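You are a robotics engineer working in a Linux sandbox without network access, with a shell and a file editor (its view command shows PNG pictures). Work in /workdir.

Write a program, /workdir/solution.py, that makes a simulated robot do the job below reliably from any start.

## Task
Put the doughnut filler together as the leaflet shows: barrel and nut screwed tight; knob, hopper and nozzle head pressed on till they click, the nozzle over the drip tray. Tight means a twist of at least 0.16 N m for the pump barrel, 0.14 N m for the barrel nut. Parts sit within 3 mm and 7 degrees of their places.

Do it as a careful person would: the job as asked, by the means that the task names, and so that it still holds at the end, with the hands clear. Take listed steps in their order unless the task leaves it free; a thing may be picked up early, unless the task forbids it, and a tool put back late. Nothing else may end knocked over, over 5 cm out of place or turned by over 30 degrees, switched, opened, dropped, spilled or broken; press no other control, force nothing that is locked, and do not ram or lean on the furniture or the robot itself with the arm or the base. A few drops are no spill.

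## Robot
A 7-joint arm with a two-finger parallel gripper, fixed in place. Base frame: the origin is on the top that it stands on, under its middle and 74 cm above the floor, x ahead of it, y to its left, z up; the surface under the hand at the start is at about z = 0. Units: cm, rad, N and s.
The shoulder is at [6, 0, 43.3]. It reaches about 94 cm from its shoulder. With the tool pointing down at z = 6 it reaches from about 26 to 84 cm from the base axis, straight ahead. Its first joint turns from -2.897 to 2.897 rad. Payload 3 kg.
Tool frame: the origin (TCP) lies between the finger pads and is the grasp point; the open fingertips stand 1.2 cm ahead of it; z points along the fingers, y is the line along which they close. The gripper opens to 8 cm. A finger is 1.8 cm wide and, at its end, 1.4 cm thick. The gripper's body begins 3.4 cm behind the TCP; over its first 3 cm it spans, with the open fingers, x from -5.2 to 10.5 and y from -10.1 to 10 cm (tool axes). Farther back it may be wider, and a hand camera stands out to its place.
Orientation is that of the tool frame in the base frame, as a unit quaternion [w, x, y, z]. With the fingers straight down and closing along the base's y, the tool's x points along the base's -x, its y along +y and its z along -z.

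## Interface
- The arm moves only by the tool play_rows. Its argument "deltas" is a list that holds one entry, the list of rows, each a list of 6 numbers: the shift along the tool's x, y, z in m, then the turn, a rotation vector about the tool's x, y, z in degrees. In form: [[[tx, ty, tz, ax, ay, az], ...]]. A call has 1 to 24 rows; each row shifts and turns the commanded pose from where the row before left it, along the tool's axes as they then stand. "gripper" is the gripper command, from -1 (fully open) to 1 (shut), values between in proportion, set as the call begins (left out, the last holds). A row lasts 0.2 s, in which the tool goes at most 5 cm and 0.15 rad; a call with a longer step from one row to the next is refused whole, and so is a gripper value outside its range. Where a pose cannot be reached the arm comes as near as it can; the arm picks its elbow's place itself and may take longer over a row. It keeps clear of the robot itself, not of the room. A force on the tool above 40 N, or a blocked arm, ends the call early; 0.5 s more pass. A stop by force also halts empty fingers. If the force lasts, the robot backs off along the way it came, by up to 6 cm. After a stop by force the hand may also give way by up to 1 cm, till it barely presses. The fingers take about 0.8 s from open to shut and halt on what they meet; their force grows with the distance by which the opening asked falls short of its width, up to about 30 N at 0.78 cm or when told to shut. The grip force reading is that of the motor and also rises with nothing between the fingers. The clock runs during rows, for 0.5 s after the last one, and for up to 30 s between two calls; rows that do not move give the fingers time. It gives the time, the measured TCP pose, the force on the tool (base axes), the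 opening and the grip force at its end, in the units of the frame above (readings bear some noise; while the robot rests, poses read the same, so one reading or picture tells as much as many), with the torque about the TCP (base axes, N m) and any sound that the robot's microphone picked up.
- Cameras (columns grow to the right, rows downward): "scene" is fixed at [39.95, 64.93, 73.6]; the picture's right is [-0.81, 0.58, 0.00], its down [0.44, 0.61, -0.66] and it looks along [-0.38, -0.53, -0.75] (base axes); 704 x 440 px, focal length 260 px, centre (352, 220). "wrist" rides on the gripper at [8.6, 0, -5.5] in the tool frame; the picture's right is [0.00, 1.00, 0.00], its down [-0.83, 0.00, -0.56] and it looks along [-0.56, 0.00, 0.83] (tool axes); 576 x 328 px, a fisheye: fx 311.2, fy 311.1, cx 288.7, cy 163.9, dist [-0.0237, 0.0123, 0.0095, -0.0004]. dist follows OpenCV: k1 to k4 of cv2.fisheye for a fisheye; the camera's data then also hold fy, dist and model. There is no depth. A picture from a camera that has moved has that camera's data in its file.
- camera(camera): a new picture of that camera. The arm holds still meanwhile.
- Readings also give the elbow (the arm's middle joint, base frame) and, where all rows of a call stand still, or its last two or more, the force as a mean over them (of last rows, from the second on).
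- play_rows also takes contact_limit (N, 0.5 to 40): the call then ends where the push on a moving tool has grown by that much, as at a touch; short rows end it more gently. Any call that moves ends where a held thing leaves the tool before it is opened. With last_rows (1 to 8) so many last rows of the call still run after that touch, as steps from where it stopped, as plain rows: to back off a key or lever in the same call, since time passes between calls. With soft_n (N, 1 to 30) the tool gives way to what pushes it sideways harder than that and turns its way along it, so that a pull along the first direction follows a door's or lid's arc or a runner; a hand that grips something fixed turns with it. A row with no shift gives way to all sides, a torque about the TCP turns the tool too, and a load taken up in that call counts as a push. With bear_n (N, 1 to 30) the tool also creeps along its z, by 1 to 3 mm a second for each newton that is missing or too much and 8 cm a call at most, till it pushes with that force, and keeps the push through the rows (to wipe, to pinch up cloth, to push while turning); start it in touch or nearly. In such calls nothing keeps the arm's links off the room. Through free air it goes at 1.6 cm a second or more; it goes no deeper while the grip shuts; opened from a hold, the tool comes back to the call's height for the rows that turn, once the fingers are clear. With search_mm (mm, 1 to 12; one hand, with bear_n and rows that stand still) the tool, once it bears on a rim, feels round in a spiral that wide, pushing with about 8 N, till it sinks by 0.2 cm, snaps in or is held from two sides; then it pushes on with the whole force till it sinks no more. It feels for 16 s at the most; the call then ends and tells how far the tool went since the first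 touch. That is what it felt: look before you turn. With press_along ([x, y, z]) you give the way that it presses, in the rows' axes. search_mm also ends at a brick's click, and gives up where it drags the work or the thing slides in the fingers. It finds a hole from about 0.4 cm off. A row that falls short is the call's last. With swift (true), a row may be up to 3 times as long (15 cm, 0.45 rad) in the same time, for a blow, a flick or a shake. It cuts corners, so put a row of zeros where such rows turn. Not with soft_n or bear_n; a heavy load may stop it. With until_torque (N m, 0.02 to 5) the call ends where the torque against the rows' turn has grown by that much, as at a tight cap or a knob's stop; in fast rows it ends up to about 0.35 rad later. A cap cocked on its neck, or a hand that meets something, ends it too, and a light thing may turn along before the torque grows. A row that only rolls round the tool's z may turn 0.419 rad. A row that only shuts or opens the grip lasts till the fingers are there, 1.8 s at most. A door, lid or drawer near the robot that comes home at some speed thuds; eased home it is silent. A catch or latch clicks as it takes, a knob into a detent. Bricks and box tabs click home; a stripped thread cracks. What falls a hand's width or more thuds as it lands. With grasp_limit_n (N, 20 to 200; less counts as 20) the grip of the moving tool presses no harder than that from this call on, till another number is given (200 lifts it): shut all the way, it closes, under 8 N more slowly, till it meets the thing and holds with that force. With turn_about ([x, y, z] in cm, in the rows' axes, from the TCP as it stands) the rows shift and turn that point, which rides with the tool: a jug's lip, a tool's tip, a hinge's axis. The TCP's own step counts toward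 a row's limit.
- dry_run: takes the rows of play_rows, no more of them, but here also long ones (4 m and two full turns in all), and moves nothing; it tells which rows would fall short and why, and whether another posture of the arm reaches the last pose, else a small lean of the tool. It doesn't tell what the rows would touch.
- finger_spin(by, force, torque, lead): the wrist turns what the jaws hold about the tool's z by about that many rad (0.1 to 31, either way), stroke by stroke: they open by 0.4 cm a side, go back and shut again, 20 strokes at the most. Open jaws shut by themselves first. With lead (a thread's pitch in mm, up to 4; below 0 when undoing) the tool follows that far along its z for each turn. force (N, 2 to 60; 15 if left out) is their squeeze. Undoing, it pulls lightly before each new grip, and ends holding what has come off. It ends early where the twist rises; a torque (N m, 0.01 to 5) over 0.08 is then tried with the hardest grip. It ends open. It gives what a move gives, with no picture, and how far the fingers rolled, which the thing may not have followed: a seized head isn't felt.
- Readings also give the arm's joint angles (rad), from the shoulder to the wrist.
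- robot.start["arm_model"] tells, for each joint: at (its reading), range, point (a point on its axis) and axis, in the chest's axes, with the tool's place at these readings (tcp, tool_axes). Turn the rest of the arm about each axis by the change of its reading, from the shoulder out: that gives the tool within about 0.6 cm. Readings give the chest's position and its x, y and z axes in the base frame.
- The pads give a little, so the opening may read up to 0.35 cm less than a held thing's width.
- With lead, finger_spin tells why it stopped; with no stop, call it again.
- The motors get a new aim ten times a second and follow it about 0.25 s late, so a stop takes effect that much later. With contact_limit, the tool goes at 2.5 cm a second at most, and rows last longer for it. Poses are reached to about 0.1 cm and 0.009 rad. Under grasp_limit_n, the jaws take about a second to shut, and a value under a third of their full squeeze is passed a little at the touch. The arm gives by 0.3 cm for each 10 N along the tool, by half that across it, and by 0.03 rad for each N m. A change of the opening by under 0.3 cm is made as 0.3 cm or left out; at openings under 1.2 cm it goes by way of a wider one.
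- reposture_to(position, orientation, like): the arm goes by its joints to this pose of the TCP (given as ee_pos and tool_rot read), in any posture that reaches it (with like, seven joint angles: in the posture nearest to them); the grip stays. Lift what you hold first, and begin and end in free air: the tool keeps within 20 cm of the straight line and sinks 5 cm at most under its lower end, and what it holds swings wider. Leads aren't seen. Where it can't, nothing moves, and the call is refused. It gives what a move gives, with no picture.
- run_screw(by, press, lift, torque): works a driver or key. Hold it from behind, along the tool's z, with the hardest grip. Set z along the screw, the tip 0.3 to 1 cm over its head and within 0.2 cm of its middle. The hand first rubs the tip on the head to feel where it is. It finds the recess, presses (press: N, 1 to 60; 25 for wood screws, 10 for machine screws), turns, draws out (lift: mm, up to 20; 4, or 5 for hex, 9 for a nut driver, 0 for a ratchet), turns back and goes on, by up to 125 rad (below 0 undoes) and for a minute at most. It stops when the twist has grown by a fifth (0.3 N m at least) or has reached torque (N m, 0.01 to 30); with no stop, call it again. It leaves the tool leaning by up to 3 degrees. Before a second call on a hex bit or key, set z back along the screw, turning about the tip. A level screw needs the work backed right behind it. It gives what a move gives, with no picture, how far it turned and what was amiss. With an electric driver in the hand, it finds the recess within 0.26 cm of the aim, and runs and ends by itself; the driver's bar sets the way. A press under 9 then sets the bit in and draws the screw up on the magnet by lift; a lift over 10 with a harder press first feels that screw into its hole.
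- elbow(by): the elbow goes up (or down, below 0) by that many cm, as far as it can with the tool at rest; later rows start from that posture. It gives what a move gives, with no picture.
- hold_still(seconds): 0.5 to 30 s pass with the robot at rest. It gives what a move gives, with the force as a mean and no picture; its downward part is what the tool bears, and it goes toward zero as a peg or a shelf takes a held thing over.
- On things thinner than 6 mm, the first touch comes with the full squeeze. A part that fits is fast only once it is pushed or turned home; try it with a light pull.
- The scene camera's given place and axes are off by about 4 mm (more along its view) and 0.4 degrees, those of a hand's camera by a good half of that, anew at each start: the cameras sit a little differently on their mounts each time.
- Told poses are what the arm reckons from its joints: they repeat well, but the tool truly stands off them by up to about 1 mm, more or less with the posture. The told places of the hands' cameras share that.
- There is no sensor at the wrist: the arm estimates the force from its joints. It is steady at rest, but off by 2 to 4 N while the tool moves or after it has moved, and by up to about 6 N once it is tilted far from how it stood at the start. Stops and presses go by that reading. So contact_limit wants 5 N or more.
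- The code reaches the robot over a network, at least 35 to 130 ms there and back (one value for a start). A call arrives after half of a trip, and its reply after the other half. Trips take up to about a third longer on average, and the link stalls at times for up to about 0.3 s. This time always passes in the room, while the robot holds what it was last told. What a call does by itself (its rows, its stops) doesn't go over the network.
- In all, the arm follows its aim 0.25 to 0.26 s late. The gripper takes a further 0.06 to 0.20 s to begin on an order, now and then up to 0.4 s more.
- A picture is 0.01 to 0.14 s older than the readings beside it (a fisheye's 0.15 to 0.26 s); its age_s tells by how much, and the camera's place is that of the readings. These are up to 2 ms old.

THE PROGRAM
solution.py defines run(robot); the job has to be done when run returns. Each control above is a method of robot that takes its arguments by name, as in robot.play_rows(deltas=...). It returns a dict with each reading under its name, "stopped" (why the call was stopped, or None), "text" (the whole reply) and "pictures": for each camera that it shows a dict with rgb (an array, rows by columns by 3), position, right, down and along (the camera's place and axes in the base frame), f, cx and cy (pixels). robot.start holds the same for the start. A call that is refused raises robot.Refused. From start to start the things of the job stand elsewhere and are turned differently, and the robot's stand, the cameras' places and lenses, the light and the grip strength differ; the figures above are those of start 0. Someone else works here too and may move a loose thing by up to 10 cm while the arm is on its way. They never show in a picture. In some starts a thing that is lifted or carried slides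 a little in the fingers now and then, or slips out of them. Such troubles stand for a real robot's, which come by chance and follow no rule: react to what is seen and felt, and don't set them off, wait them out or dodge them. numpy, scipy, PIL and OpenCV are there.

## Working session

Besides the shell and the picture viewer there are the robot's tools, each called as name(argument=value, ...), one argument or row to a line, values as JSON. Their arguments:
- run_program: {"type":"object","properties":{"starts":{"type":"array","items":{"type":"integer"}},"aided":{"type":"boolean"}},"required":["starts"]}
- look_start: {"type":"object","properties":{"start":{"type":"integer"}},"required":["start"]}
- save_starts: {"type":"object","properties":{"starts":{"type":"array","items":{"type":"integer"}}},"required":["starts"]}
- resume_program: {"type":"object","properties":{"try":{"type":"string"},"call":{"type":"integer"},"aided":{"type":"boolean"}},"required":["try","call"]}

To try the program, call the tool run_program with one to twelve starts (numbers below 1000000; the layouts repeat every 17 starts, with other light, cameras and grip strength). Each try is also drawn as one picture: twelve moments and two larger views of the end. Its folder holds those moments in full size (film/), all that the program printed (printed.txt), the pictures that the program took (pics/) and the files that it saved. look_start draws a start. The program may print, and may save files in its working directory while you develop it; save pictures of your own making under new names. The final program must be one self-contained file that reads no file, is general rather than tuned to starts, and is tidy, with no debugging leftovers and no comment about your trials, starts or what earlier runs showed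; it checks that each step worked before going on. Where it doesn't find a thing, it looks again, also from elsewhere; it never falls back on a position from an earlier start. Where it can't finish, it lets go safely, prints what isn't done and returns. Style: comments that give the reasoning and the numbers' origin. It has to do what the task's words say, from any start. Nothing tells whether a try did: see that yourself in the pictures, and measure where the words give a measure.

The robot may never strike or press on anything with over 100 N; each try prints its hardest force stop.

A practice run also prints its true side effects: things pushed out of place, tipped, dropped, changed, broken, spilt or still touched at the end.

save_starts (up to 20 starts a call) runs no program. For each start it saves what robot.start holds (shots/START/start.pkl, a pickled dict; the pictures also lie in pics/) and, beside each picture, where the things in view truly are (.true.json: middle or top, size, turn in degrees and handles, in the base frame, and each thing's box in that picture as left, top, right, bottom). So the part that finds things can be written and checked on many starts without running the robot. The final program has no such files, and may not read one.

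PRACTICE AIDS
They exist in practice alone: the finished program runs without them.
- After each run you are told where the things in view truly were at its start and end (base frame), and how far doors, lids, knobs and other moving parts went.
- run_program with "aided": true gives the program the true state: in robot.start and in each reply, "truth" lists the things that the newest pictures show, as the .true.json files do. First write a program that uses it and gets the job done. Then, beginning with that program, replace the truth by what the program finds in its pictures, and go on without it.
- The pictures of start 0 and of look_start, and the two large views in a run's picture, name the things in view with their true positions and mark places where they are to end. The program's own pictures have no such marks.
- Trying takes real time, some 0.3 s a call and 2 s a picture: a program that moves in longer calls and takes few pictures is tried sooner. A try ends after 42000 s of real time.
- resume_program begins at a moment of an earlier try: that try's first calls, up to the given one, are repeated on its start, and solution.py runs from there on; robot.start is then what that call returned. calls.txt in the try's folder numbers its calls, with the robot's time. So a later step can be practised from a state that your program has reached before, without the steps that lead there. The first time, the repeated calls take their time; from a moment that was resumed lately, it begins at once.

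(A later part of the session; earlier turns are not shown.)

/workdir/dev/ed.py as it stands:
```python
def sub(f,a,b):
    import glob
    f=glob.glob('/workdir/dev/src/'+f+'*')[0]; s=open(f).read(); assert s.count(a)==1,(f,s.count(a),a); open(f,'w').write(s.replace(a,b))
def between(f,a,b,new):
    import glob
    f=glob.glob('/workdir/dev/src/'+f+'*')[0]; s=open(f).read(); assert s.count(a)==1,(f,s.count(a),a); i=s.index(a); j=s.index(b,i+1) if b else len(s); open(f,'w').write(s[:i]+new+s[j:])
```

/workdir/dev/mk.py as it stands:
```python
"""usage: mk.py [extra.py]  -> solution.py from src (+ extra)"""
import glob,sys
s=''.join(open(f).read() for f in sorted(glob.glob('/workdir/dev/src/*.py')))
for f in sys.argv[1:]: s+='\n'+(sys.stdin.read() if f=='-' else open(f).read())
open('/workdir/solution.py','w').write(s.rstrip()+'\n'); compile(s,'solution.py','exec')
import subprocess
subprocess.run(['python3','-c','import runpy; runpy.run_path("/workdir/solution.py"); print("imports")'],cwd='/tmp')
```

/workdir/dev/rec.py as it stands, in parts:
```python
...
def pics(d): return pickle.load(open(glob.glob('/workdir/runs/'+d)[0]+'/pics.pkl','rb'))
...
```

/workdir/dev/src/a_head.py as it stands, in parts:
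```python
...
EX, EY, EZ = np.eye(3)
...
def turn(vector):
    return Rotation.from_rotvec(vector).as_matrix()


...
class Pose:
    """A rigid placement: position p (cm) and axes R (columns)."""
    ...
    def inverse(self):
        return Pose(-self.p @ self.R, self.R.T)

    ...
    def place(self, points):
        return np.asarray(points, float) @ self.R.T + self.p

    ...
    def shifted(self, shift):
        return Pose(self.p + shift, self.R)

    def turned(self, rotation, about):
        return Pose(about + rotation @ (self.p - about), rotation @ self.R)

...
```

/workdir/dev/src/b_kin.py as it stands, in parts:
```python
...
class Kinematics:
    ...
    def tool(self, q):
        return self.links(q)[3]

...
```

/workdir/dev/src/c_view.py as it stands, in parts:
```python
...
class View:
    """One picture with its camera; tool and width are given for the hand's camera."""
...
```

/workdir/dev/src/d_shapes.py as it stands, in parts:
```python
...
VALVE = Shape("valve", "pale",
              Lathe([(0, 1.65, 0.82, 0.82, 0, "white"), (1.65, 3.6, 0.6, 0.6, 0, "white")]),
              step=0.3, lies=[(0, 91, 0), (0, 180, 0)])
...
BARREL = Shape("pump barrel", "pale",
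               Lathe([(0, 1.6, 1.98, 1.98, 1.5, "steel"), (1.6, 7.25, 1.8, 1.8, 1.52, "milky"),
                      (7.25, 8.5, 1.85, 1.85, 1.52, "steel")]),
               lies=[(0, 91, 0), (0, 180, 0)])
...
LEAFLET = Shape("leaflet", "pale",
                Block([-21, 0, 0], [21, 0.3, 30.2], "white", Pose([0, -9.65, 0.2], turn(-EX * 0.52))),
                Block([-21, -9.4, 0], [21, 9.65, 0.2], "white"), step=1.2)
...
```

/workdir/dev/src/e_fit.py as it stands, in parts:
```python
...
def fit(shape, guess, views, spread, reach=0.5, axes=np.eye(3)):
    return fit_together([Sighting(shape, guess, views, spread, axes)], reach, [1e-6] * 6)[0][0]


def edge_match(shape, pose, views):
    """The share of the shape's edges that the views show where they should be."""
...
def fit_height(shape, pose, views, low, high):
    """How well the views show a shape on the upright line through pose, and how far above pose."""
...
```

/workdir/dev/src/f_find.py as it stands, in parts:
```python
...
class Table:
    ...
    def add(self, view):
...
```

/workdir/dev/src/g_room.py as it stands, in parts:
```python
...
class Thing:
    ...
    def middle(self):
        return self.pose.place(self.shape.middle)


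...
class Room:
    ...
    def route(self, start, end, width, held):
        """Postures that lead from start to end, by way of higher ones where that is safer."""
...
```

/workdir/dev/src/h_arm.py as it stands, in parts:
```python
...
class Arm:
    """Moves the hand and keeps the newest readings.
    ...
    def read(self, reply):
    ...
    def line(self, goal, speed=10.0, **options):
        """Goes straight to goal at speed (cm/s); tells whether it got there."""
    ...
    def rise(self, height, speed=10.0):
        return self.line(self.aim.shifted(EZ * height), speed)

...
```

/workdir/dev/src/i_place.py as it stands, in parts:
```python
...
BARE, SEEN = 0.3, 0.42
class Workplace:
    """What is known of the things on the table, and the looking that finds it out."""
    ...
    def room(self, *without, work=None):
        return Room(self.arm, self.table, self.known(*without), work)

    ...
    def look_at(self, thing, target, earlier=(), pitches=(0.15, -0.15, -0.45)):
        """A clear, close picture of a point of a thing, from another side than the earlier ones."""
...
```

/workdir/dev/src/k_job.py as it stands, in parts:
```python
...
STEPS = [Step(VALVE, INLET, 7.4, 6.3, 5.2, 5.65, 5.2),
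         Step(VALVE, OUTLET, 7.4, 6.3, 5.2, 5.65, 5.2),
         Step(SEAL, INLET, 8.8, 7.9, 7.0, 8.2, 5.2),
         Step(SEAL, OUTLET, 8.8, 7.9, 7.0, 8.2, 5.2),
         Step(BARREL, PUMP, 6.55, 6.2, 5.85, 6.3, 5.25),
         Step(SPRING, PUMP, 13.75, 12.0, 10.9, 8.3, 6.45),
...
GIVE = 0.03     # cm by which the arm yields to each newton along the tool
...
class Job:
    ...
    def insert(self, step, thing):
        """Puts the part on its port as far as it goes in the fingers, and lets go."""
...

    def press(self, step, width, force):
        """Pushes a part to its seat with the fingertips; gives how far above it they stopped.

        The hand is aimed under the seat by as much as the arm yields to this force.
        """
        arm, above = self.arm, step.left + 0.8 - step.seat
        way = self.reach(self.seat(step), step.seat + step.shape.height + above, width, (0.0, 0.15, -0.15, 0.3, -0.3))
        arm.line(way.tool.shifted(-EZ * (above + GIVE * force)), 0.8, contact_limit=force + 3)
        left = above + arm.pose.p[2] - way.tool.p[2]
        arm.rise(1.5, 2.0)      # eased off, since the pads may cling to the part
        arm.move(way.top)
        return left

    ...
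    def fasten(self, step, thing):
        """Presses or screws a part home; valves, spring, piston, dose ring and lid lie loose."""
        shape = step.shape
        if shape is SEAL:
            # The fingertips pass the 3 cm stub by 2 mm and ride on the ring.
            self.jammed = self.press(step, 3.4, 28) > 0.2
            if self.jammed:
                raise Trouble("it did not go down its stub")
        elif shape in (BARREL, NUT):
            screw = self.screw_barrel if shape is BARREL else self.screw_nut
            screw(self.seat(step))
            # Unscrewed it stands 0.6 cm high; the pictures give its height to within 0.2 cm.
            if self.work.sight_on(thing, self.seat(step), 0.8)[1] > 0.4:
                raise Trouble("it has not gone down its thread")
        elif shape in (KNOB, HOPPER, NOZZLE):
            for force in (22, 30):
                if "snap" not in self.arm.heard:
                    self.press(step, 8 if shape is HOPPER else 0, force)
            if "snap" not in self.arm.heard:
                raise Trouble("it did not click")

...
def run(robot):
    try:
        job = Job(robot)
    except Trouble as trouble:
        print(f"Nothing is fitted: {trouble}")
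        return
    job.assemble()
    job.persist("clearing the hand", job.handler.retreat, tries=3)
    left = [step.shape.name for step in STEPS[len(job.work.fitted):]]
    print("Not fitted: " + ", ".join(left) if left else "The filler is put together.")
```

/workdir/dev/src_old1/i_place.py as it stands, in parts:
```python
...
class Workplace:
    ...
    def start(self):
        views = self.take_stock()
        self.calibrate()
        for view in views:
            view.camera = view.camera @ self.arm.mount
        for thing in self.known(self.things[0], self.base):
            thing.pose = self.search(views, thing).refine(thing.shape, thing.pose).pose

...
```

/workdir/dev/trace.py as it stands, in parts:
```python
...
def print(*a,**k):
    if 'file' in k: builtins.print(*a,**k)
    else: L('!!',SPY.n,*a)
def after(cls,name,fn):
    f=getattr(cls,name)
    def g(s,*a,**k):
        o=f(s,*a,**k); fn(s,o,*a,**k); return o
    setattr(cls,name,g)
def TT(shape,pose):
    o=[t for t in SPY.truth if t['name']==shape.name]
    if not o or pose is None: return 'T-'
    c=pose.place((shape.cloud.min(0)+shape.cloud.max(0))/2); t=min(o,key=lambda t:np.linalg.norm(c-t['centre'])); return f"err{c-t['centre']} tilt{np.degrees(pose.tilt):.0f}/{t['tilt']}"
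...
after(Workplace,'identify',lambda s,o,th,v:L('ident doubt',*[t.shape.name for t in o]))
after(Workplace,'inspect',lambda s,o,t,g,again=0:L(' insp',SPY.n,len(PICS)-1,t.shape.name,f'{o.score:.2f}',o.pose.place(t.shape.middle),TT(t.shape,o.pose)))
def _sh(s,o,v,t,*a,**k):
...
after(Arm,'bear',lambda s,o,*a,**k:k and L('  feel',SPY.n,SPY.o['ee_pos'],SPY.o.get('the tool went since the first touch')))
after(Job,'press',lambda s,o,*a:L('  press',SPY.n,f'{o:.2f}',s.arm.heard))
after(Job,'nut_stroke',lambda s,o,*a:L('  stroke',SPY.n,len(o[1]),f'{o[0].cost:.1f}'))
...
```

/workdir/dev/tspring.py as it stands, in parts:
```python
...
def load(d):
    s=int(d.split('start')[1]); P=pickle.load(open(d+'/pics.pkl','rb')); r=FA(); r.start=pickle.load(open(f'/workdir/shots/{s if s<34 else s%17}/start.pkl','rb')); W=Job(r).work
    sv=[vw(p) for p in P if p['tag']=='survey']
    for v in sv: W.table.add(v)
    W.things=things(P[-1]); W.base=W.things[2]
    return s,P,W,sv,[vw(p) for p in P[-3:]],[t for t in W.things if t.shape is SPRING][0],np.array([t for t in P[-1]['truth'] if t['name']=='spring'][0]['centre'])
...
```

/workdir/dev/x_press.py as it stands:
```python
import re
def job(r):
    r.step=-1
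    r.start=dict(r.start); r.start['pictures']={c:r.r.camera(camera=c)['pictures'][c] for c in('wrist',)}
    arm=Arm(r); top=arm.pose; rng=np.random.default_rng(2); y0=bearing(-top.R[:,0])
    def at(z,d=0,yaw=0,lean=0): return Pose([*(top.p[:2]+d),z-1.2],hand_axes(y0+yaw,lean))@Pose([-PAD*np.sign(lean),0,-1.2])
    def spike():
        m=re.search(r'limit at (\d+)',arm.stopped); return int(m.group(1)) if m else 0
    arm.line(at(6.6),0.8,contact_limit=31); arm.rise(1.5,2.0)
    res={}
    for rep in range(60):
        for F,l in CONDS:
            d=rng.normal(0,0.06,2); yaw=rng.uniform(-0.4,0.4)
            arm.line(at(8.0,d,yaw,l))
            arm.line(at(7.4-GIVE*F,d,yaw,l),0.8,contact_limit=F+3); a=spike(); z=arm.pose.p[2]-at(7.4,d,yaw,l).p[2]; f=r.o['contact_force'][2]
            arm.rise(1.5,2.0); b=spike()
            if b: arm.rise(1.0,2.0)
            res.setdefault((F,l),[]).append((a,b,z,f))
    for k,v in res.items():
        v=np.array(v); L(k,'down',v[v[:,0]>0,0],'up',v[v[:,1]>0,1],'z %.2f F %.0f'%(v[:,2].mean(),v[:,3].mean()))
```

resume_program(
  try="066_start413",
  call=126,
)

```text
start 413: the program ran to its end; ended at 1818 s after 948 calls; force stops 53, the hardest at 48 N; side effects: none; picture: runs/068_start413/film.png
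truly, at the start (base frame, cm): filler base middle [32.1, 19.5, 3.7], turned -86.0 degrees; valve middle [37.2, 49.1, 2.3], turned -150.0 degrees; seal ring middle [32.0, 39.0, 1.0], turned 60.0 degrees; valve middle [30.3, -18.2, 2.3], turned -47.0 degrees; seal ring middle [52.0, 47.8, 0.5], turned 132.0 degrees; hopper lid middle [41.7, -10.4, 2.2], turned -176.0 degrees; spring middle [22.2, -26.6, 2.6], turned -128.0 degrees; piston middle [28.4, 0.6, 5.0], turned 131.0 degrees; dose ring middle [17.5, 14.2, 0.6], turned 148.0 degrees; hopper middle [37.1, 59.7, 6.0], turned 109.0 degrees; nozzle head middle [51.6, 37.2, 2.3], turned -81.0 degrees; pump barrel middle [26.9, -8.7, 2.5], turned 33.0 degrees; barrel nut middle [44.3, -20.9, 1.3], turned -126.0 degrees; pump knob middle [48.8, 29.2, 1.5], turned 128.0 degrees; drying mat middle [34.5, -9.0, 0.3], turned -90.0 degrees; leaflet middle [60.2, -0.4, 13.3], turned -93.0 degrees
truly, at the end (base frame, cm): filler base middle [32.1, 19.5, 3.7], turned -86.0 degrees; valve middle [35.1, 28.5, 7.0], turned 38.0 degrees; seal ring middle [32.0, 39.0, 1.0], turned 60.0 degrees; valve middle [36.3, 10.0, 7.0], turned 3.0 degrees; seal ring middle [35.1, 28.6, 5.7], turned -15.0 degrees; hopper lid middle [41.7, -10.4, 2.2], turned -176.0 degrees; piston middle [28.4, 0.6, 5.0], turned 131.0 degrees; dose ring middle [17.5, 14.2, 0.6], turned 148.0 degrees; hopper middle [37.1, 59.7, 6.0], turned 109.0 degrees; nozzle head middle [51.6, 37.2, 2.3], turned -81.0 degrees; pump barrel middle [26.9, -8.7, 2.5], turned 34.0 degrees; barrel nut middle [44.3, -20.9, 1.3], turned -126.0 degrees; pump knob middle [48.8, 29.2, 1.5], turned 128.0 degrees; drying mat middle [26.3, 48.3, 0.3], turned -87.0 degrees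; leaflet middle [60.2, -0.4, 13.3], turned -93.0 degrees; drying mat middle [34.5, -9.0, 0.3], turned -90.0 degrees
```

```bash
cd /workdir && cat runs/068*/log.txt; python3 dev/mk.py >/dev/null; cat > dev/tsw2.py <<'E'
import sys,pickle,numpy as np
sys.path.insert(0,'/workdir'); from solution import *
np.set_printoptions(suppress=True,precision=2,linewidth=200)
st=pickle.load(open('/workdir/shots/7/start.pkl','rb'))
P=pickle.load(open('/workdir/runs/066_start415/pics.pkl','rb'))
class R: start=st; Refused=Exception
arm=Arm(R); W=Workplace(arm)
for p in P[:16]: W.table.add(View(p,Pose(p['p'],p['R']),p['width']))
p=P[-1]
for t,(n,po,lo) in zip(W.things,p['things']): t.pose=po and Pose(*po); t.loose=lo
arm.joints=p['q']; arm.width=p['width']; room=W.room()
print([(t.shape.name,t.middle) for t in W.things if t.shape in(VALVE,LEAFLET,BARREL)])
def travel(room,ap):
    print('goal',ap.posture,ap.cost)
    for q in room.route(arm.joints,ap.posture,arm.width,None): print('  leg',q); arm.joints=q
    arm.pose=ap.top
class V: pass
def look():
    v=V(); v.camera=arm.pose@arm.camera; return v
arm.travel=travel; arm.look=look
for v in [t for t in W.things if t.shape is VALVE and t.middle[2]<5]:
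    vs=[]
    for i in range(3): vs.append(W.look_at(v,v.middle,vs))
E
python3 dev/tsw2.py 2>&1 | tail -12 | cut -c1-250
```

```text
(28, 0) down [] up [40. 48. 40. 40.] z -0.09 F 21
(28, 0.06) down [40. 40. 40.] up [40. 40. 40. 40. 40. 40.] z -0.10 F 19
(28, -0.06) down [40. 40. 40. 40.] up [40. 40. 40. 40. 40. 40. 40. 40. 40. 40. 40.] z -0.10 F 20
(28, 0.15) down [] up [40. 40. 40. 40. 40. 40. 40. 40. 40.] z -0.08 F 21
(28, -0.15) down [40.] up [40. 40. 40. 40. 40. 40. 40. 40. 40. 40. 40. 40. 40. 40.] z -0.10 F 21
[('leaflet', array([84.75, -2.45, 13.8 ])), ('pump barrel', array([64.25, -9.41,  2.47])), ('valve', array([42.95,  7.28,  7.  ])), ('valve', array([107.93, -22.43,   1.05]))]
Traceback (most recent call last):
  File "/workdir/dev/tsw2.py", line 23, in <module>
    for i in range(3): vs.append(W.look_at(v,v.middle,vs))
                                 ~~~~~~~~~^^^^^^^^^^^^^^^
  File "/workdir/solution.py", line 1324, in look_at
    raise OutOfReach(f"the {thing.shape.name} cannot be looked at from anywhere")
solution.OutOfReach: the valve cannot be looked at from anywhere
```

```bash
cd /workdir && python3 - <<'E'
s=open('dev/x_press.py').read()
s=s.replace('for F,l in CONDS','for F,l,v in CONDS').replace("arm.rise(1.5,2.0); b=spike()","arm.rise(1.5 if v<5 else 4.9,v); b=spike()").replace('res.setdefault((F,l)','res.setdefault((F,l,v)')
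open('dev/x_press.py','w').write(s)
s=open('dev/trace.py').read()
s=s.replace("o.pose.place(t.shape.middle),TT","o.pose and o.pose.place(t.shape.middle),TT"); open('dev/trace.py','w').write(s)
E
echo "CONDS=[(28,0,10),(28,0,25),(28,.15,10),(28,.15,25),(28,-.15,25)]" | python3 dev/mk.py dev/dbg.py dev/x_press.py -; sed -n '/^class Search/,/^class EdgeSearch/p' dev/src/f_find.py | head -75
```

```text
imports
class Search:
    """Looks for shapes in what the views show of the table beside the things already known."""

    def __init__(self, views, table, known):
        self.views, self.table = views, table
        self.unclaimed = {v: v.open * v.region([table.border], convex=False) for v in views}
        for shape, pose in known:
            self.claim(shape, pose)

    def claim(self, shape, pose):
        for view in self.views:
            margin = min(8, 1 + 0.3 * view.scale(pose.place(shape.middle)))
            self.unclaimed[view] = self.unclaimed[view] * (1 - grown(view.silhouette(shape, pose), margin))

    def colour_at(self, colour, points):
        """How much of this colour the views agree on at the points: high inside a thing."""
        total = np.zeros(points.shape[:-1] + (2,))
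        for view, mask in self.unclaimed.items():
            total += sample(np.dstack([view.colours[colour] * mask, mask]), view.project(points))
        return total[..., 0] / (total[..., 1] + 0.2)

    def guesses(self, shape, near, radius):
        """Resting poses in which the shape is filled with its colour, with little of it around."""
        cell = max(0.4, shape.reach / 11)
        pad = shape.reach + 5 * cell + 1
        plane = grid(near - radius - pad, near + radius + pad, cell)
        inside = (self.table.room(plane) > 1) & (np.linalg.norm((plane - near)[..., :2], axis=-1) < radius)
        tinted = np.zeros(inside.shape, bool)
        coarse = inside & (np.indices(inside.shape) % 2 == 0).all(0)
        tinted[coarse] = self.colour_at(shape.colour, plane[coarse] + EZ * min(4, shape.height * 0.6)) > 0.25
        spots = np.argwhere(inside & (grown(tinted, 4) > 0))
        if not len(spots):
            return []
        layers = (np.arange(2 * shape.reach // SLICE + 1) + 0.6) * SLICE
        layers = layers[layers < max(np.ptp(shape.cloud @ R[2]) for R in shape.rests) + SLICE]
        volume, needed = np.zeros(inside.shape + layers.shape, np.float32), grown(tinted, pad / cell + 4) > 0
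        volume[needed] = self.colour_at(shape.colour, plane[needed][:, None] + EZ * layers[:, None])
        poses = []
        for rest in shape.rests:
            core, halo = self.stencil(shape, rest, cell)
            yaws = [0.0] if shape.round and abs(rest[2, 2]) > 0.99 else spaced(0, 2 * np.pi, 2 * cell / shape.reach)
            scores = []
            for yaw in yaws:
                means = []
                for points in (core, halo):
                    cells = np.floor(points @ turn(EZ * yaw).T / [cell, cell, SLICE] + [0.5, 0.5, 0]).astype(int)
                    steps = np.array(volume.strides) // volume.itemsize
                    means.append(volume.ravel()[(spots @ steps[:2])[:, None] + cells @ steps].mean(1))
                scores.append(means[0] - means[1])
            scores, places = np.array(scores), plane[tuple(spots.T)]
            floor = max(0.06, 0.4 * scores.max())
            for _ in range(5 if len(yaws) == 1 else 8):
                i, j = np.unravel_index(scores.argmax(), scores.shape)
                if scores[i, j] < floor:
                    break
                poses.append(shape.resting(turn(EZ * yaws[i]) @ rest, places[j] + 0.25 * EZ * (shape.reach < 10)))
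                scores[np.ix_(np.abs(wrap(yaws - np.float64(yaws[i]))) < 0.7,
                              np.linalg.norm(places - places[j], axis=1) < 4 * cell)] = 0
        return poses

    @staticmethod
    def stencil(shape, rest, cell):
        """Points in a resting shape, and points beside it."""
        chance = np.random.default_rng(0)
        body = shape.resting(rest, np.zeros(3)).place(shape.cloud)
        coloured = (shape.materials != "black") | (shape.colour == "black")
        halo = chance.choice(body, 1500) + heading(chance.uniform(0, 2 * np.pi, 1500)) * (0.4 + 2 * cell)
        halo = halo[cKDTree(body[:, :2]).query(halo[:, :2])[0] > 2 * cell]
        halo = np.vstack([halo[:60], body[~coloured][::12]])
        return chance.choice(body[coloured], 80) * [0.85, 0.85, 0.95], halo

    def showing(self, shape, pose, most=5):
        """The nearest views that show most of the shape."""
        points = pose.place(shape.cloud[::7])
        share = {view: sample(view.open if shape.reach > 10 else mask, view.project(points)).mean()
```

resume_program(
  try="066_start413",
  call=126,
)

```text
start 413: the program ran to its end; ended at 1685 s after 934 calls; force stops 46, the hardest at 96 N; side effects: none; picture: runs/069_start413/film.png
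truly, at the start (base frame, cm): filler base middle [32.1, 19.5, 3.7], turned -86.0 degrees; valve middle [37.2, 49.1, 2.3], turned -150.0 degrees; seal ring middle [32.0, 39.0, 1.0], turned 60.0 degrees; valve middle [30.3, -18.2, 2.3], turned -47.0 degrees; seal ring middle [52.0, 47.8, 0.5], turned 132.0 degrees; hopper lid middle [41.7, -10.4, 2.2], turned -176.0 degrees; spring middle [22.2, -26.6, 2.6], turned -128.0 degrees; piston middle [28.4, 0.6, 5.0], turned 131.0 degrees; dose ring middle [17.5, 14.2, 0.6], turned 148.0 degrees; hopper middle [37.1, 59.7, 6.0], turned 109.0 degrees; nozzle head middle [51.6, 37.2, 2.3], turned -81.0 degrees; pump barrel middle [26.9, -8.7, 2.5], turned 33.0 degrees; barrel nut middle [44.3, -20.9, 1.3], turned -126.0 degrees; pump knob middle [48.8, 29.2, 1.5], turned 128.0 degrees; drying mat middle [34.5, -9.0, 0.3], turned -90.0 degrees; leaflet middle [60.2, -0.4, 13.3], turned -93.0 degrees
truly, at the end (base frame, cm): filler base middle [32.1, 19.5, 3.7], turned -86.0 degrees; valve middle [35.1, 28.5, 7.0], turned 38.0 degrees; seal ring middle [32.0, 39.0, 1.0], turned 60.0 degrees; valve middle [36.3, 10.0, 7.0], turned 3.0 degrees; seal ring middle [35.1, 28.6, 5.7], turned -16.0 degrees; hopper lid middle [41.7, -10.4, 2.2], turned -176.0 degrees; piston middle [28.4, 0.6, 5.0], turned 131.0 degrees; dose ring middle [17.5, 14.2, 0.6], turned 148.0 degrees; hopper middle [37.1, 59.7, 6.0], turned 109.0 degrees; nozzle head middle [51.6, 37.2, 2.3], turned -81.0 degrees; pump barrel middle [26.9, -8.7, 2.5], turned 34.0 degrees; barrel nut middle [44.3, -20.9, 1.3], turned -126.0 degrees; pump knob middle [48.8, 29.2, 1.5], turned 128.0 degrees; drying mat middle [26.3, 48.3, 0.3], turned -87.0 degrees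; leaflet middle [60.2, -0.4, 13.3], turned -93.0 degrees; drying mat middle [34.5, -9.0, 0.3], turned -90.0 degrees
```

```bash
cd /workdir && cat runs/069*/log.txt
```

```text
(28, 0, 10) down [40. 40. 40. 40.] up [59. 45. 96. 66.] z -0.09 F 20
(28, 0, 25) down [40.] up [53. 67.] z -0.09 F 22
(28, 0.15, 10) down [40. 40.] up [50. 40. 62. 40. 62. 40. 48. 54. 62. 70. 40. 69. 59.] z -0.10 F 21
(28, 0.15, 25) down [40. 40.] up [68. 85. 40. 48. 56.] z -0.10 F 21
(28, -0.15, 25) down [40. 40. 40.] up [58. 40. 61. 67. 58. 40.] z -0.10 F 21
```

```bash
cd /workdir && python3 - <<'E'
exec(open('dev/ed.py').read())
sub('k','def press(self, step, width, force):','def press(self, step, width, force, growth=30):')
sub('k','''        The hand is aimed under the seat by as much as the arm yields to this force.
''','''        The hand is aimed under the seat by as much as the arm yields to this force; that last
        stretch ends early where the push has grown by growth (N).
''')
sub('k','''        arm.line(way.tool.shifted(-EZ * (above + GIVE * force)), 0.8, contact_limit=force + 3)
''','''        if arm.line(way.tool.shifted(-EZ * above), 0.8, contact_limit=force + 3):
            arm.line(arm.aim.shifted(-EZ * GIVE * force), 0.4, contact_limit=growth)
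''')
sub('k','''        arm.rise(1.5, 2.0)      # eased off, since the pads may cling to the part
''','''        for _ in range(3):      # eased off: the pads may cling to the part, and the jolt grows with the speed
            if arm.rise(arm.pose.p[2] + 0.4 - arm.aim.p[2], 0.8):
                break
''')
sub('k','''            # The fingertips pass the 3 cm stub by 2 mm and ride on the ring.
            self.jammed = self.press(step, 3.4, 28) > 0.2
''','''            # The fingertips pass the 3 cm stub by 2 mm and ride on the ring. It slides under a
            # steady push, which grows only at the seat; if it stops short, it gets the whole force.
            self.jammed = self.press(step, 3.4, 28, growth=8) > 0.1 and self.press(step, 3.4, 28) > 0.2
''')
sub('f','''        tinted = np.zeros(inside.shape, bool)
''','''        inside &= np.linalg.norm(plane, axis=-1) < 100 + shape.reach    # the arm's reach: nothing farther matters
        tinted = np.zeros(inside.shape, bool)
''')
s=open('dev/trace.py').read(); s=s.replace("after(Job,'press',lambda s,o,*a:","after(Job,'press',lambda s,o,*a,**k:"); open('dev/trace.py','w').write(s)
E
grep -nE '.{121,}' dev/src/*.py | cut -c1-80; grep -n "^def grid" -A4 dev/src/*.py | cut -d- -f3-; python3 dev/mk.py dev/dbg.py dev/trace.py
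```

```text
dev/src/f_find.py:11:def grid(low, high, cell):
    """Points of the table's plane between two corners."""
    x, y = np.meshgrid(np.arange(low[0], high[0], cell), np.arange(low[1], high[1], cell), indexing="ij")
    return np.stack([x, y, 0.0 * x], -1)

imports
```

run_program(
  starts=[415,418,419,420,421,422],
  aided=true,
)

```text
start 415: the program ran to its end; ended at 1027 s after 538 calls; force stops 0; side effects: none; picture: runs/070_start415/film.png
truly, at the start (base frame, cm): filler base middle [46.7, -1.4, 3.7], turned -45.0 degrees; valve middle [23.3, 43.0, 1.8], turned -143.0 degrees; seal ring middle [52.8, 13.2, 0.5], turned -85.0 degrees; valve middle [66.0, -32.5, 2.3], turned 9.0 degrees; seal ring middle [7.6, 30.7, 0.5], turned -137.0 degrees; hopper lid middle [76.5, -27.7, 2.2], turned 131.0 degrees; spring middle [60.6, 7.6, 2.6], turned -89.0 degrees; piston middle [55.2, -39.9, 4.5], turned -61.0 degrees; dose ring middle [37.6, -9.9, 0.6], turned -21.0 degrees; hopper middle [33.2, 23.0, 6.0], turned -27.0 degrees; nozzle head middle [57.2, 26.9, 2.3], turned -136.0 degrees; pump barrel middle [64.2, -9.6, 2.5], turned -122.0 degrees; barrel nut middle [66.0, -22.2, 1.3], turned -86.0 degrees; pump knob middle [38.8, 33.1, 1.5], turned 89.0 degrees; drying mat middle [64.5, -23.1, 0.3], turned -45.0 degrees; drying mat middle [26.2, 19.4, 0.3], turned -48.0 degrees
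truly, at the end (base frame, cm): filler base middle [46.7, -1.4, 3.7], turned -45.0 degrees; seal ring middle [56.2, -5.9, 5.7], turned 50.0 degrees; seal ring middle [43.0, 7.3, 5.7], turned 149.0 degrees; hopper lid middle [43.0, 7.3, 18.1], turned 11.0 degrees; spring middle [50.5, -0.2, 9.0], turned 16.0 degrees; piston middle [50.5, -0.2, 16.0], turned 44.0 degrees; dose ring middle [50.4, -0.2, 14.9], turned 9.0 degrees; hopper middle [42.9, 7.3, 11.6], turned -72.0 degrees; nozzle head middle [54.1, -7.9, 8.4], turned -45.0 degrees; pump barrel middle [50.4, -0.2, 9.5], turned 170.0 degrees; barrel nut middle [50.4, -0.2, 13.5], turned -16.0 degrees; pump knob middle [50.5, -0.2, 21.0], turned -75.0 degrees; drying mat middle [26.2, 19.4, 0.3], turned -48.0 degrees

start 418: the program ran to its end; ended at 1455 s after 741 calls; force stops 0; side effects: none; picture: runs/070_start418/film.png
truly, at the start (base frame, cm): filler base middle [40.7, -1.8, 3.7], turned -48.0 degrees; valve middle [17.0, 33.7, 2.3], turned -49.0 degrees; seal ring middle [21.8, 21.5, 1.0], turned -24.0 degrees; valve middle [64.6, -31.9, 2.3], turned -85.0 degrees; seal ring middle [8.9, 35.5, 0.5], turned 114.0 degrees; hopper lid middle [74.8, -15.6, 2.2], turned -133.0 degrees; spring middle [68.0, -29.2, 3.1], turned -63.0 degrees; piston middle [58.6, -27.6, 5.0], turned 139.0 degrees; dose ring middle [52.6, -16.0, 1.1], turned 84.0 degrees; hopper middle [24.7, 42.6, 6.0], turned 139.0 degrees; nozzle head middle [45.8, 21.1, 2.3], turned -43.0 degrees; pump barrel middle [80.7, -29.8, 2.0], turned -45.0 degrees; barrel nut middle [70.1, -39.2, 0.8], turned 24.0 degrees; pump knob middle [42.0, 32.3, 1.7], turned -125.0 degrees; drying mat middle [63.8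, -18.9, 0.3], turned -47.0 degrees
truly, at the end (base frame, cm): filler base middle [40.7, -1.8, 3.7], turned -48.0 degrees; seal ring middle [37.5, 7.1, 5.7], turned -71.0 degrees; seal ring middle [50.0, -6.7, 5.7], turned 81.0 degrees; hopper lid middle [37.5, 7.1, 18.1], turned 57.0 degrees; spring middle [44.5, -0.9, 9.0], turned 160.0 degrees; piston middle [44.6, -0.8, 16.0], turned -14.0 degrees; dose ring middle [44.5, -0.8, 14.9], turned 65.0 degrees; hopper middle [37.4, 7.0, 11.6], turned -103.0 degrees; nozzle head middle [47.8, -8.6, 8.4], turned -47.0 degrees; pump barrel middle [44.5, -0.8, 9.5], turned 53.0 degrees; barrel nut middle [44.5, -0.8, 13.5], turned -111.0 degrees; pump knob middle [44.6, -0.8, 21.0], turned 62.0 degrees; drying mat middle [25.6, 30.3, 0.3], turned -24.0 degrees

start 419: the program ran to its end; ended at 1081 s after 548 calls; force stops 1, the hardest at 53 N; side effects: none; picture: runs/070_start419/film.png
truly, at the start (base frame, cm): filler base middle [27.0, -19.0, 3.7], turned -90.0 degrees; valve middle [26.2, 0.2, 2.3], turned -163.0 degrees; seal ring middle [49.3, -0.4, 0.5], turned -40.0 degrees; valve middle [42.1, -32.7, 1.8], turned 105.0 degrees; seal ring middle [17.0, 31.4, 0.5], turned 140.0 degrees; hopper lid middle [28.5, -41.0, 2.2], turned 81.0 degrees; spring middle [10.2, -34.9, 2.6], turned -99.0 degrees; piston middle [26.0, -57.5, 5.0], turned 149.0 degrees; dose ring middle [9.7, -26.2, 0.6], turned 143.0 degrees; hopper middle [36.4, 29.7, 5.5], turned -118.0 degrees; nozzle head middle [34.7, 4.0, 2.8], turned -100.0 degrees; pump barrel middle [8.3, -54.4, 2.0], turned 34.0 degrees; barrel nut middle [30.3, -67.4, 0.8], turned -17.0 degrees; pump knob middle [50.3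, -17.9, 1.5], turned -170.0 degrees; leaflet middle [55.5, -46.0, 13.3], turned -90.0 degrees; drying mat middle [29.5, -49.0, 0.3], turned -90.0 degrees
truly, at the end (base frame, cm): filler base middle [27.0, -19.0, 3.7], turned -90.0 degrees; seal ring middle [30.5, -10.3, 5.7], turned 51.0 degrees; seal ring middle [30.6, -28.9, 5.7], turned 32.0 degrees; hopper lid middle [30.4, -10.2, 18.1], turned -99.0 degrees; spring middle [30.5, -20.8, 9.0], turned -8.0 degrees; piston middle [30.5, -20.8, 16.0], turned 178.0 degrees; dose ring middle [30.5, -20.9, 14.9], turned 175.0 degrees; hopper middle [30.5, -10.2, 11.6], turned 137.0 degrees; nozzle head middle [27.7, -28.8, 8.5], turned -89.0 degrees; pump barrel middle [30.5, -20.8, 9.5], turned -105.0 degrees; barrel nut middle [30.5, -20.8, 13.5], turned 100.0 degrees; pump knob middle [30.5, -20.8, 21.0], turned 10.0 degrees; drying mat middle [29.5, 11.0, 0.3], turned -90.0 degrees; leaflet middle [55.5, -46.0, 13.3], turned -90.0 degrees

start 420: the program ran to its end; ended at 1126 s after 579 calls; force stops 0; side effects: none; picture: runs/070_start420/film.png
truly, at the start (base frame, cm): filler base middle [28.2, 17.7, 3.7], turned -44.0 degrees; valve middle [22.9, 35.6, 0.8], turned -124.0 degrees; seal ring middle [12.4, 30.8, 1.0], turned 136.0 degrees; valve middle [29.5, -19.8, 1.8], turned -84.0 degrees; seal ring middle [-9.2, 37.8, 1.0], turned 159.0 degrees; hopper lid middle [68.1, -6.0, 2.1], turned -149.0 degrees; spring middle [43.0, 5.2, 3.1], turned 45.0 degrees; piston middle [33.5, -16.3, 1.1], turned -166.0 degrees; dose ring middle [52.5, 11.7, 1.1], turned -172.0 degrees; hopper middle [3.0, 50.5, 6.0], turned 166.0 degrees; nozzle head middle [16.6, 46.1, 2.2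], turned 106.0 degrees; pump barrel middle [20.2, -9.2, 2.0], turned 158.0 degrees; barrel nut middle [60.9, -21.8, 0.8], turned -123.0 degrees; pump knob middle [31.4, 38.3, 1.5], turned 153.0 degrees; leaflet middle [67.4, 19.4, 13.3], turned -45.0 degrees
truly, at the end (base frame, cm): filler base middle [28.2, 17.7, 3.7], turned -44.0 degrees; seal ring middle [24.4, 26.5, 5.7], turned 76.0 degrees; seal ring middle [37.8, 13.5, 5.7], turned 114.0 degrees; hopper lid middle [24.3, 26.4, 18.1], turned -111.0 degrees; spring middle [31.9, 19.0, 9.0], turned 75.0 degrees; piston middle [32.0, 19.0, 16.0], turned 52.0 degrees; dose ring middle [31.9, 19.0, 14.9], turned 10.0 degrees; hopper middle [24.3, 26.4, 11.6], turned 91.0 degrees; nozzle head middle [35.7, 11.4, 8.4], turned -45.0 degrees; pump barrel middle [31.9, 19.0, 9.5], turned 68.0 degrees; barrel nut middle [31.9, 19.0, 13.5], turned -109.0 degrees; pump knob middle [32.0, 19.0, 21.0], turned 124.0 degrees; drying mat middle [3.7, 35.6, 0.3], turned -36.0 degrees

start 421: the program ran to its end; ended at 2637 s after 1305 calls; force stops 0; side effects: filler hopper on the floor; picture: runs/070_start421/film.png
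truly, at the start (base frame, cm): filler base middle [49.0, -3.3, 3.7], turned -144.0 degrees; valve middle [41.4, 8.4, 1.8], turned 160.0 degrees; seal ring middle [76.7, -2.9, 0.5], turned -22.0 degrees; valve middle [32.2, -13.6, 2.3], turned 159.0 degrees; seal ring middle [59.5, 38.4, 1.0], turned -119.0 degrees; hopper lid middle [25.9, -30.9, 2.2], turned -132.0 degrees; spring middle [15.0, -39.8, 2.6], turned 149.0 degrees; piston middle [21.4, 8.4, 4.5], turned -117.0 degrees; dose ring middle [24.7, -19.9, 1.1], turned 67.0 degrees; hopper middle [84.2, 34.7, 3.9], turned -147.0 degrees; nozzle head middle [66.4, 18.9, 2.8], turned -11.0 degrees; pump barrel middle [15.8, -25.9, 2.5], turned -101.0 degrees; barrel nut middle [3.2, -31.2, 0.8], turned -7.0 degrees; pump knob middle [70.2, 3.5, 1.5], turned -139.0 degrees; leaflet middle [44.9, -39.8, 13.3], turned -136.0 degrees; drying mat middle [24.8, -22.5, 0.3], turned -132.0 degrees
truly, at the end (base frame, cm): filler base middle [49.0, -3.3, 3.7], turned -144.0 degrees; valve middle [43.1, -12.0, 7.0], turned 106.0 degrees; seal ring middle [58.3, -1.0, 5.7], turned -62.0 degrees; seal ring middle [43.2, -12.0, 5.7], turned -84.0 degrees; hopper lid middle [25.9, -30.9, 2.2], turned -132.0 degrees; spring middle [49.6, -7.3, 9.0], turned -25.0 degrees; piston middle [49.6, -7.2, 16.0], turned 114.0 degrees; dose ring middle [49.6, -7.2, 14.9], turned 14.0 degrees; nozzle head middle [66.4, 18.9, 2.8], turned -11.0 degrees; pump barrel middle [49.6, -7.2, 9.5], turned -9.0 degrees; barrel nut middle [49.6, -7.2, 13.5], turned 56.0 degrees; pump knob middle [49.6, -7.2, 21.0], turned 122.0 degrees; leaflet middle [44.9, -39.8, 13.3], turned -136.0 degrees; drying mat middle [24.8, -22.5, 0.3], turned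 -132.0 degrees

start 422: the program ran to its end; ended at 1280 s after 633 calls; force stops 0; side effects: none; picture: runs/070_start422/film.png
truly, at the start (base frame, cm): filler base middle [21.9, 23.3, 3.7], turned -45.0 degrees; valve middle [16.7, 8.0, 1.8], turned -57.0 degrees; seal ring middle [-9.9, 60.1, 0.5], turned -128.0 degrees; valve middle [41.3, 23.9, 1.8], turned 45.0 degrees; seal ring middle [-19.7, 44.9, 0.5], turned -168.0 degrees; hopper lid middle [39.9, 9.8, 2.2], turned 164.0 degrees; spring middle [21.3, 40.5, 2.6], turned 124.0 degrees; piston middle [47.6, -17.8, 4.5], turned 64.0 degrees; dose ring middle [35.5, -1.0, 1.1], turned -46.0 degrees; hopper middle [7.8, 59.0, 6.0], turned -64.0 degrees; nozzle head middle [34.2, 30.2, 2.3], turned 66.0 degrees; pump barrel middle [18.1, -9.8, 2.0], turned 59.0 degrees; barrel nut middle [46.5, -1.0, 1.3], turned -49.0 degrees; pump knob middle [35.7, 42.3, 1.5], turned 165.0 degrees; leaflet middle [60.4, 26.3, 13.3], turned -45.0 degrees; drying mat middle [44.9, 3.9, 0.3], turned -45.0 degrees
truly, at the end (base frame, cm): filler base middle [21.9, 23.3, 3.7], turned -45.0 degrees; seal ring middle [18.2, 32.1, 5.7], turned 23.0 degrees; seal ring middle [31.4, 18.9, 5.7], turned -137.0 degrees; hopper lid middle [18.2, 32.0, 18.1], turned -117.0 degrees; spring middle [25.7, 24.6, 9.0], turned 128.0 degrees; piston middle [25.7, 24.5, 16.0], turned 154.0 degrees; dose ring middle [25.7, 24.5, 14.9], turned -21.0 degrees; hopper middle [18.2, 32.0, 11.6], turned 177.0 degrees; nozzle head middle [29.4, 16.7, 8.4], turned -42.0 degrees; pump barrel middle [25.7, 24.5, 9.5], turned -76.0 degrees; barrel nut middle [25.7, 24.5, 13.5], turned -4.0 degrees; pump knob middle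 [25.7, 24.5, 21.0], turned 104.0 degrees; drying mat middle [2.5, 46.3, 0.3], turned -45.0 degrees; leaflet middle [60.4, 26.3, 13.3], turned -45.0 degrees
```

```bash
cd /workdir && ./sm 070 | sed -E 's/feel [^|]*\|//g; s/The filler is put together//' | cut -c1-500; grep "'contact_limit': 8" runs/070*/all.txt | sed -E 's/ q \[.*//; s/runs.070_start//; s/.all.txt.*p\[[^,]*,[^,]*,//; s/\(the readings.*stop\)//; s/Mz.*\/[0-9]+//; s/, /,/g; s/stopped in//' | cut -c1-80; grep -h "  press" runs/070*/log.txt | cut -d' ' -f5- | tr '\n' ' '
```

```text
070_start415: !! 533 .|END 13 533 1027.1|
070_start418: !! 186 pump barrel: it slipped out of the fingers|!! 501 hopper: it slipped out of the fingers|!! 542 hopper: it is not seen in its place|!! 592 hopper: it is not seen in its place|!! 666 nozzle head: it slipped out of the fingers|!! 734 .|END 13 734 1454.9|
070_start419: !! 537 .|END 13 537 1081.0|
070_start420: !! 572 .|END 13 572 1126.4|
070_start421: !! 476 hopper: it slipped out of the fingers|!! 565 hopper: it is nowhere to be seen|!! 636 hopper: it is nowhere to be seen|!! 709 hopper: it is nowhere to be seen|!! 778 hopper: it is nowhere to be seen|!! 857 hopper: it is nowhere to be seen|!! 913 hopper: it is nowhere to be seen|!! 980 hopper: it is nowhere to be seen|!! 1040 hopper: it is nowhere to be seen|!! 1125 hopper: it is nowhere to be seen|!! 1241 hopper: it is nowhere to be seen|!! 1297 hopper: it is nowhere to be se
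070_start422: !! 626 .|END 13 626 1280.4|
415 7.33] F[-0.2,1.0,0.3]   row 6: touch 
415 7.32] F[-0.7,-0.1,1.6]   row 11: touch 
418 7.31] F[-0.2,-2.7,10.1]   row 6: touch 
418 7.32] F[0.8,0.9,4.5]   row 8: touch 
419 7.33] F[-0.4,-0.6,1.3]   row 5: touch 
419 7.33] F[-0.3,1.1,0.7]   row 10: touch 
420 7.31] F[-0.6,-0.5,-0.5]   row 6: touch 
420 7.32] F[0.7,-1.3,2.4]   row 9: touch 
421 7.45] F[-2.0,0.1,1.7]   row 9: touch 
421 7.44] F[-1.0,-0.1,-1.2]   row 4: touch 
422 7.35] F[1.6,-0.5,0.0]   row 6: touch 
422 7.34] F[0.9,-1.0,1.6]   row 7: touch 
0.03  0.02  0.10  0.02 snap 0.01  0.02  0.03 snap 0.03  0.03  -0.06 snap 0.01  0.02  0.04 snap 0.15  0.15  0.14  0.10  0.05  0.04  0.06 snap 
```

```bash
cd /workdir && grep -A12 "== .* hopper [0-9]" runs/070_start421/log.txt | head -9 | sed 's/  */ /g' | cut -c1-110; ./al 070_start421 471 477 | cut -c1-150; grep -B1 "passed its limit" runs/070*/all.txt | sed -E 's/ q \[.*//; s/runs.070_start//; s/.all.txt//; s/the force on the tool passed its//; s/\(the readings.*stop\)//; s/, /,/g' | cut -c1-220; awk '/== .* hopper [0-9]/{f=1} /== .* nozzle/{f=0} f' runs/070_start418/log.txt | grep -vE 'shows' | sed 's/  */ /g' | cut -c1-100
```

```text
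== 460 hopper 909.0
 insp 466 127 hopper 0.53 [84.23 34.9 4.08] err[0.03 0.1 0.18] tilt70/70
 shows 128 hopper True 0.52 0.06 err[0.03 0.1 0.18] tilt70/70
 shows 129 hopper True 0.52 0.10 err[0.03 0.1 0.18] tilt70/70
 pick 475 lean90 cost 11.5 0.2 0.0 w4.26 to [52.48 38.58 1.96]
!! 476 hopper: it slipped out of the fingers
 shows 132 filler base True 0.91 0.02 err[0.19 0.1 0.4 ] tilt0/0
 shows 133 nozzle head True 0.80 0.25 err[ 0.07 -0.05 0.03] tilt2/0
== 484 hopper 952.4
471 camera 129 
472 {'cl': 10} t933.6 p[80.18,33.59,3.42] F[-0.2,-1.0,-1.6] Mz0.04 w6.04/0  
473 {'gripper': 1.0} t935.0 p[80.19,33.6,3.45] F[0.2,-1.0,-1.9] Mz0.03 w4.26/34  
474 camera 130 
475  t937.3 p[80.17,33.62,15.75] F[-0.2,-0.4,-5.2] Mz-0.02 w4.26/35  
476 repost  t942.3 p[54.38,38.38,26.68] F[-0.4,0.1,-1.2] Mz0.19 w0.0/26 the held thing left the tool {'heard': 'thud'}
477 {'gripper': 0.725} t943.2 p[54.46,38.31,26.62] F[0.8,-0.7,-2.1] Mz0.16 w1.1/0  {'heard': 'thud,thud'}
419-467 play_r {'contact_limit': 25} t956.1 p[31.14,-10.55,18.5] F[-0.9,1.3,12.5] Mz0.02 w7.99/1  
419:468 play_r {'contact_limit': 30} t958.1 p[31.08,-10.56,18.36] F[-2.7,0.7,12.8] Mz0.04 w7.95/0 stopped in row 6:  limit at 53 N  {'heard': 'snap'}
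== 483 hopper 1012.6
 insp 491 143 hopper 0.60 [24.73 42.65 6. ] err[0.03 0.05 0. ] tilt0/0
 pick 500 lean0 cost 0.0 0.0 0.3 w0.38 to [37.41 6.96 6.3 ]
!! 501 hopper: it slipped out of the fingers
== 510 hopper 1053.1
 insp 522 155 hopper 0.60 [39.76 32.19 4.17] err[ 0.06 -0.01 0.07] tilt74/73
 insp 522 155 hopper 0.60 [39.76 32.19 4.17] err[ 0.06 -0.01 0.07] tilt74/73
 pick 531 lean10 cost 0.4 0.5 0.1 w0.42 to [37.41 6.96 6.3 ]
 hand 159 err[ 1.88 -1.35 -0.4 ] tilt0/28
 rel 536 [37.37 6.93 5.82] [0.1, 2.3, 0.4] 
 sight 161 hopper 0.18 0.57 err[ 7.51 -7.43 7.4 ] tilt0/67
!! 542 hopper: it is not seen in its place
== 551 hopper 1118.2
 sight 166 hopper 0.24 0.55 err[ 7.51 -7.43 7.4 ] tilt0/67
 insp 572 172 hopper 0.70 [29.89 14.43 4.29] err[-0.01 0.03 0.1 ] tilt66/67
 insp 572 172 hopper 0.70 [29.89 14.43 4.29] err[-0.01 0.03 0.1 ] tilt66/67
 pick 581 lean10 cost 0.4 0.8 0.1 w0.35 to [37.41 6.96 6.3 ]
 hand 176 err[ 1.69 -1.35 0.11] tilt0/24
 rel 586 [37.37 7.01 5.91] [0.1, 1.4, 1.3] 
 sight 178 hopper 0.27 0.48 err[ 6.41 -8.13 7.4 ] tilt0/67
!! 592 hopper: it is not seen in its place
== 601 hopper 1204.4
 sight 183 hopper 0.24 0.57 err[ 6.41 -8.13 7.4 ] tilt0/67
 insp 621 189 hopper 0.70 [31.09 15.25 4.24] err[0.09 0.15 0.04] tilt67/67
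 insp 621 189 hopper 0.70 [31.09 15.25 4.24] err[0.09 0.15 0.04] tilt67/67
 pick 630 lean10 cost 0.4 0.8 0.1 w0.38 to [37.41 6.96 6.3 ]
 hand 193 err[ 0.06 -0.13 0.11] tilt0/1
 rel 635 [37.38 6.95 6.38] [1.3, -0.1, -1.1] 
 sight 195 hopper 0.71 0.31 err[ 0.01 -0.13 -0.2 ] tilt0/0
 press 649 0.03 snap
```

```bash
cd /workdir && sed -n '/^def edge_match/,$p' dev/src/e_fit.py | grep -v '^$' | head -40; python3 dev/mk.py >/dev/null; cat > dev/tpiv.py <<'E'
import sys,pickle,glob,numpy as np,time
sys.path.insert(0,'/workdir'); from solution import *
np.set_printoptions(suppress=True,precision=2,linewidth=200)
n=0; T=0; low={}
for f in sorted(glob.glob('/workdir/runs/06[06]_*/pics.pkl')+glob.glob('/workdir/runs/07*/pics.pkl')):
    P=pickle.load(open(f,'rb')); app=None
    for i,p in enumerate(P):
        if not p.get('held') or p['held'][0]=='seal ring': continue
        sh=[s.shape for s in STEPS if s.shape.name==p['held'][0]][0]; tool=Pose(p['p'],p['R'])
        v=View(p,tool,p['width']); v.camera=v.camera@Pose(*p['mount']); pose=tool@Pose(*p['held'][1:])
        if p['tag']=='pick': app=tool.inverse@fit(sh,pose,[v],[0.3,0.05,0.3,0.005,0.05,0.005],0.5,tool.R); continue
        if p['tag']!='carry': continue
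        m0,rise=fit_height(sh,tool@app,[v],-1.5,0.0); t=time.time(); low.setdefault(sh.name,[]).append(m0)
        A=np.arange(-1.5,1.51,0.1); ms=[edge_match(sh,(tool@app).turned(turn(tool.R[:,1]*a),tool.place([0,0,.3])),[v]) for a in A]
        T+=time.time()-t; n+=1; k=np.argmax(ms)
        tr=[t['tilt'] for t in p['truth'] if t['name']==sh.name and np.linalg.norm(np.array(t['centre'])-pose.place(sh.middle))<6]
        if ms[k]>m0+0.05 or m0<SEEN or tr and min(abs(tr[0]-np.degrees(pose.tilt)),abs(180-tr[0]-np.degrees(pose.tilt)))>5: print(f[14:26],i,sh.name,'%.2f %.1f | %.2f %.1f'%(m0,rise,ms[k],A[k]),tr,round(np.degrees(pose.tilt)))
print(n,T/n,{k:round(min(v),2) for k,v in low.items()})
E
python3 dev/tpiv.py | sed 's/np.float64//g'
```

```text
def edge_match(shape, pose, views):
    """The share of the shape's edges that the views show where they should be."""
    found = [np.zeros(1)]
    for view in views:
        edge = outline(shape, pose, view)
        energy = view.edge_energy(edge.uv, edge.normals, np.array([-0.7, 0, 0.7])).max(1)
        found.append(ramp(np.sqrt(energy), 0.015, 0.06))
    return np.concatenate(found).mean()
def fit_height(shape, pose, views, low, high):
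    """How well the views show a shape on the upright line through pose, and how far above pose."""
    rises = sorted(np.arange(low, high + 0.05, 0.1), key=lambda z: -edge_match(shape, pose.shifted(EZ * z), views))
    fits = [fit(shape, pose.shifted(EZ * z), views, [0.015, 0.015, 0.2, 0.003, 0.003, 0.02], 0.25)
            for z in [0.0, *rises[:4]]]
    return max((edge_match(shape, f, views), f.p[2] - pose.p[2]) for f in fits)
060_start408 29 dose ring 0.68 0.9 | 0.89 -0.3 [0] 0
060_start408 97 spring 0.81 -0.0 | 0.93 -1.2 [1] 0
066_start410 191 pump knob 0.50 0.0 | 0.55 0.1 [0] 0
066_start413 134 pump knob 0.39 -0.0 | 0.39 0.0 [0] 0
066_start414 49 valve 0.04 -0.2 | 0.14 -0.5 [109] 91
070_start418 159 hopper 0.14 -0.3 | 0.28 -0.5 [28] 0
070_start418 176 hopper 0.15 -0.3 | 0.22 -0.4 [24] 0
070_start419 79 spring 0.64 0.0 | 0.81 -1.2 [1] 0
070_start420 94 spring 0.75 -1.1 | 0.91 -1.5 [1] 0
070_start422 69 pump barrel 0.11 0.0 | 0.45 -1.0 [67] 0
222 0.04130175521781853 {'valve': (0.04), 'pump barrel': (0.11), 'spring': (0.64), 'piston': (0.69), 'barrel nut': (0.93), 'dose ring': (0.68), 'pump knob': (0.39), 'hopper': (0.14), 'nozzle head': (0.68), 'hopper lid': (0.62)}
```

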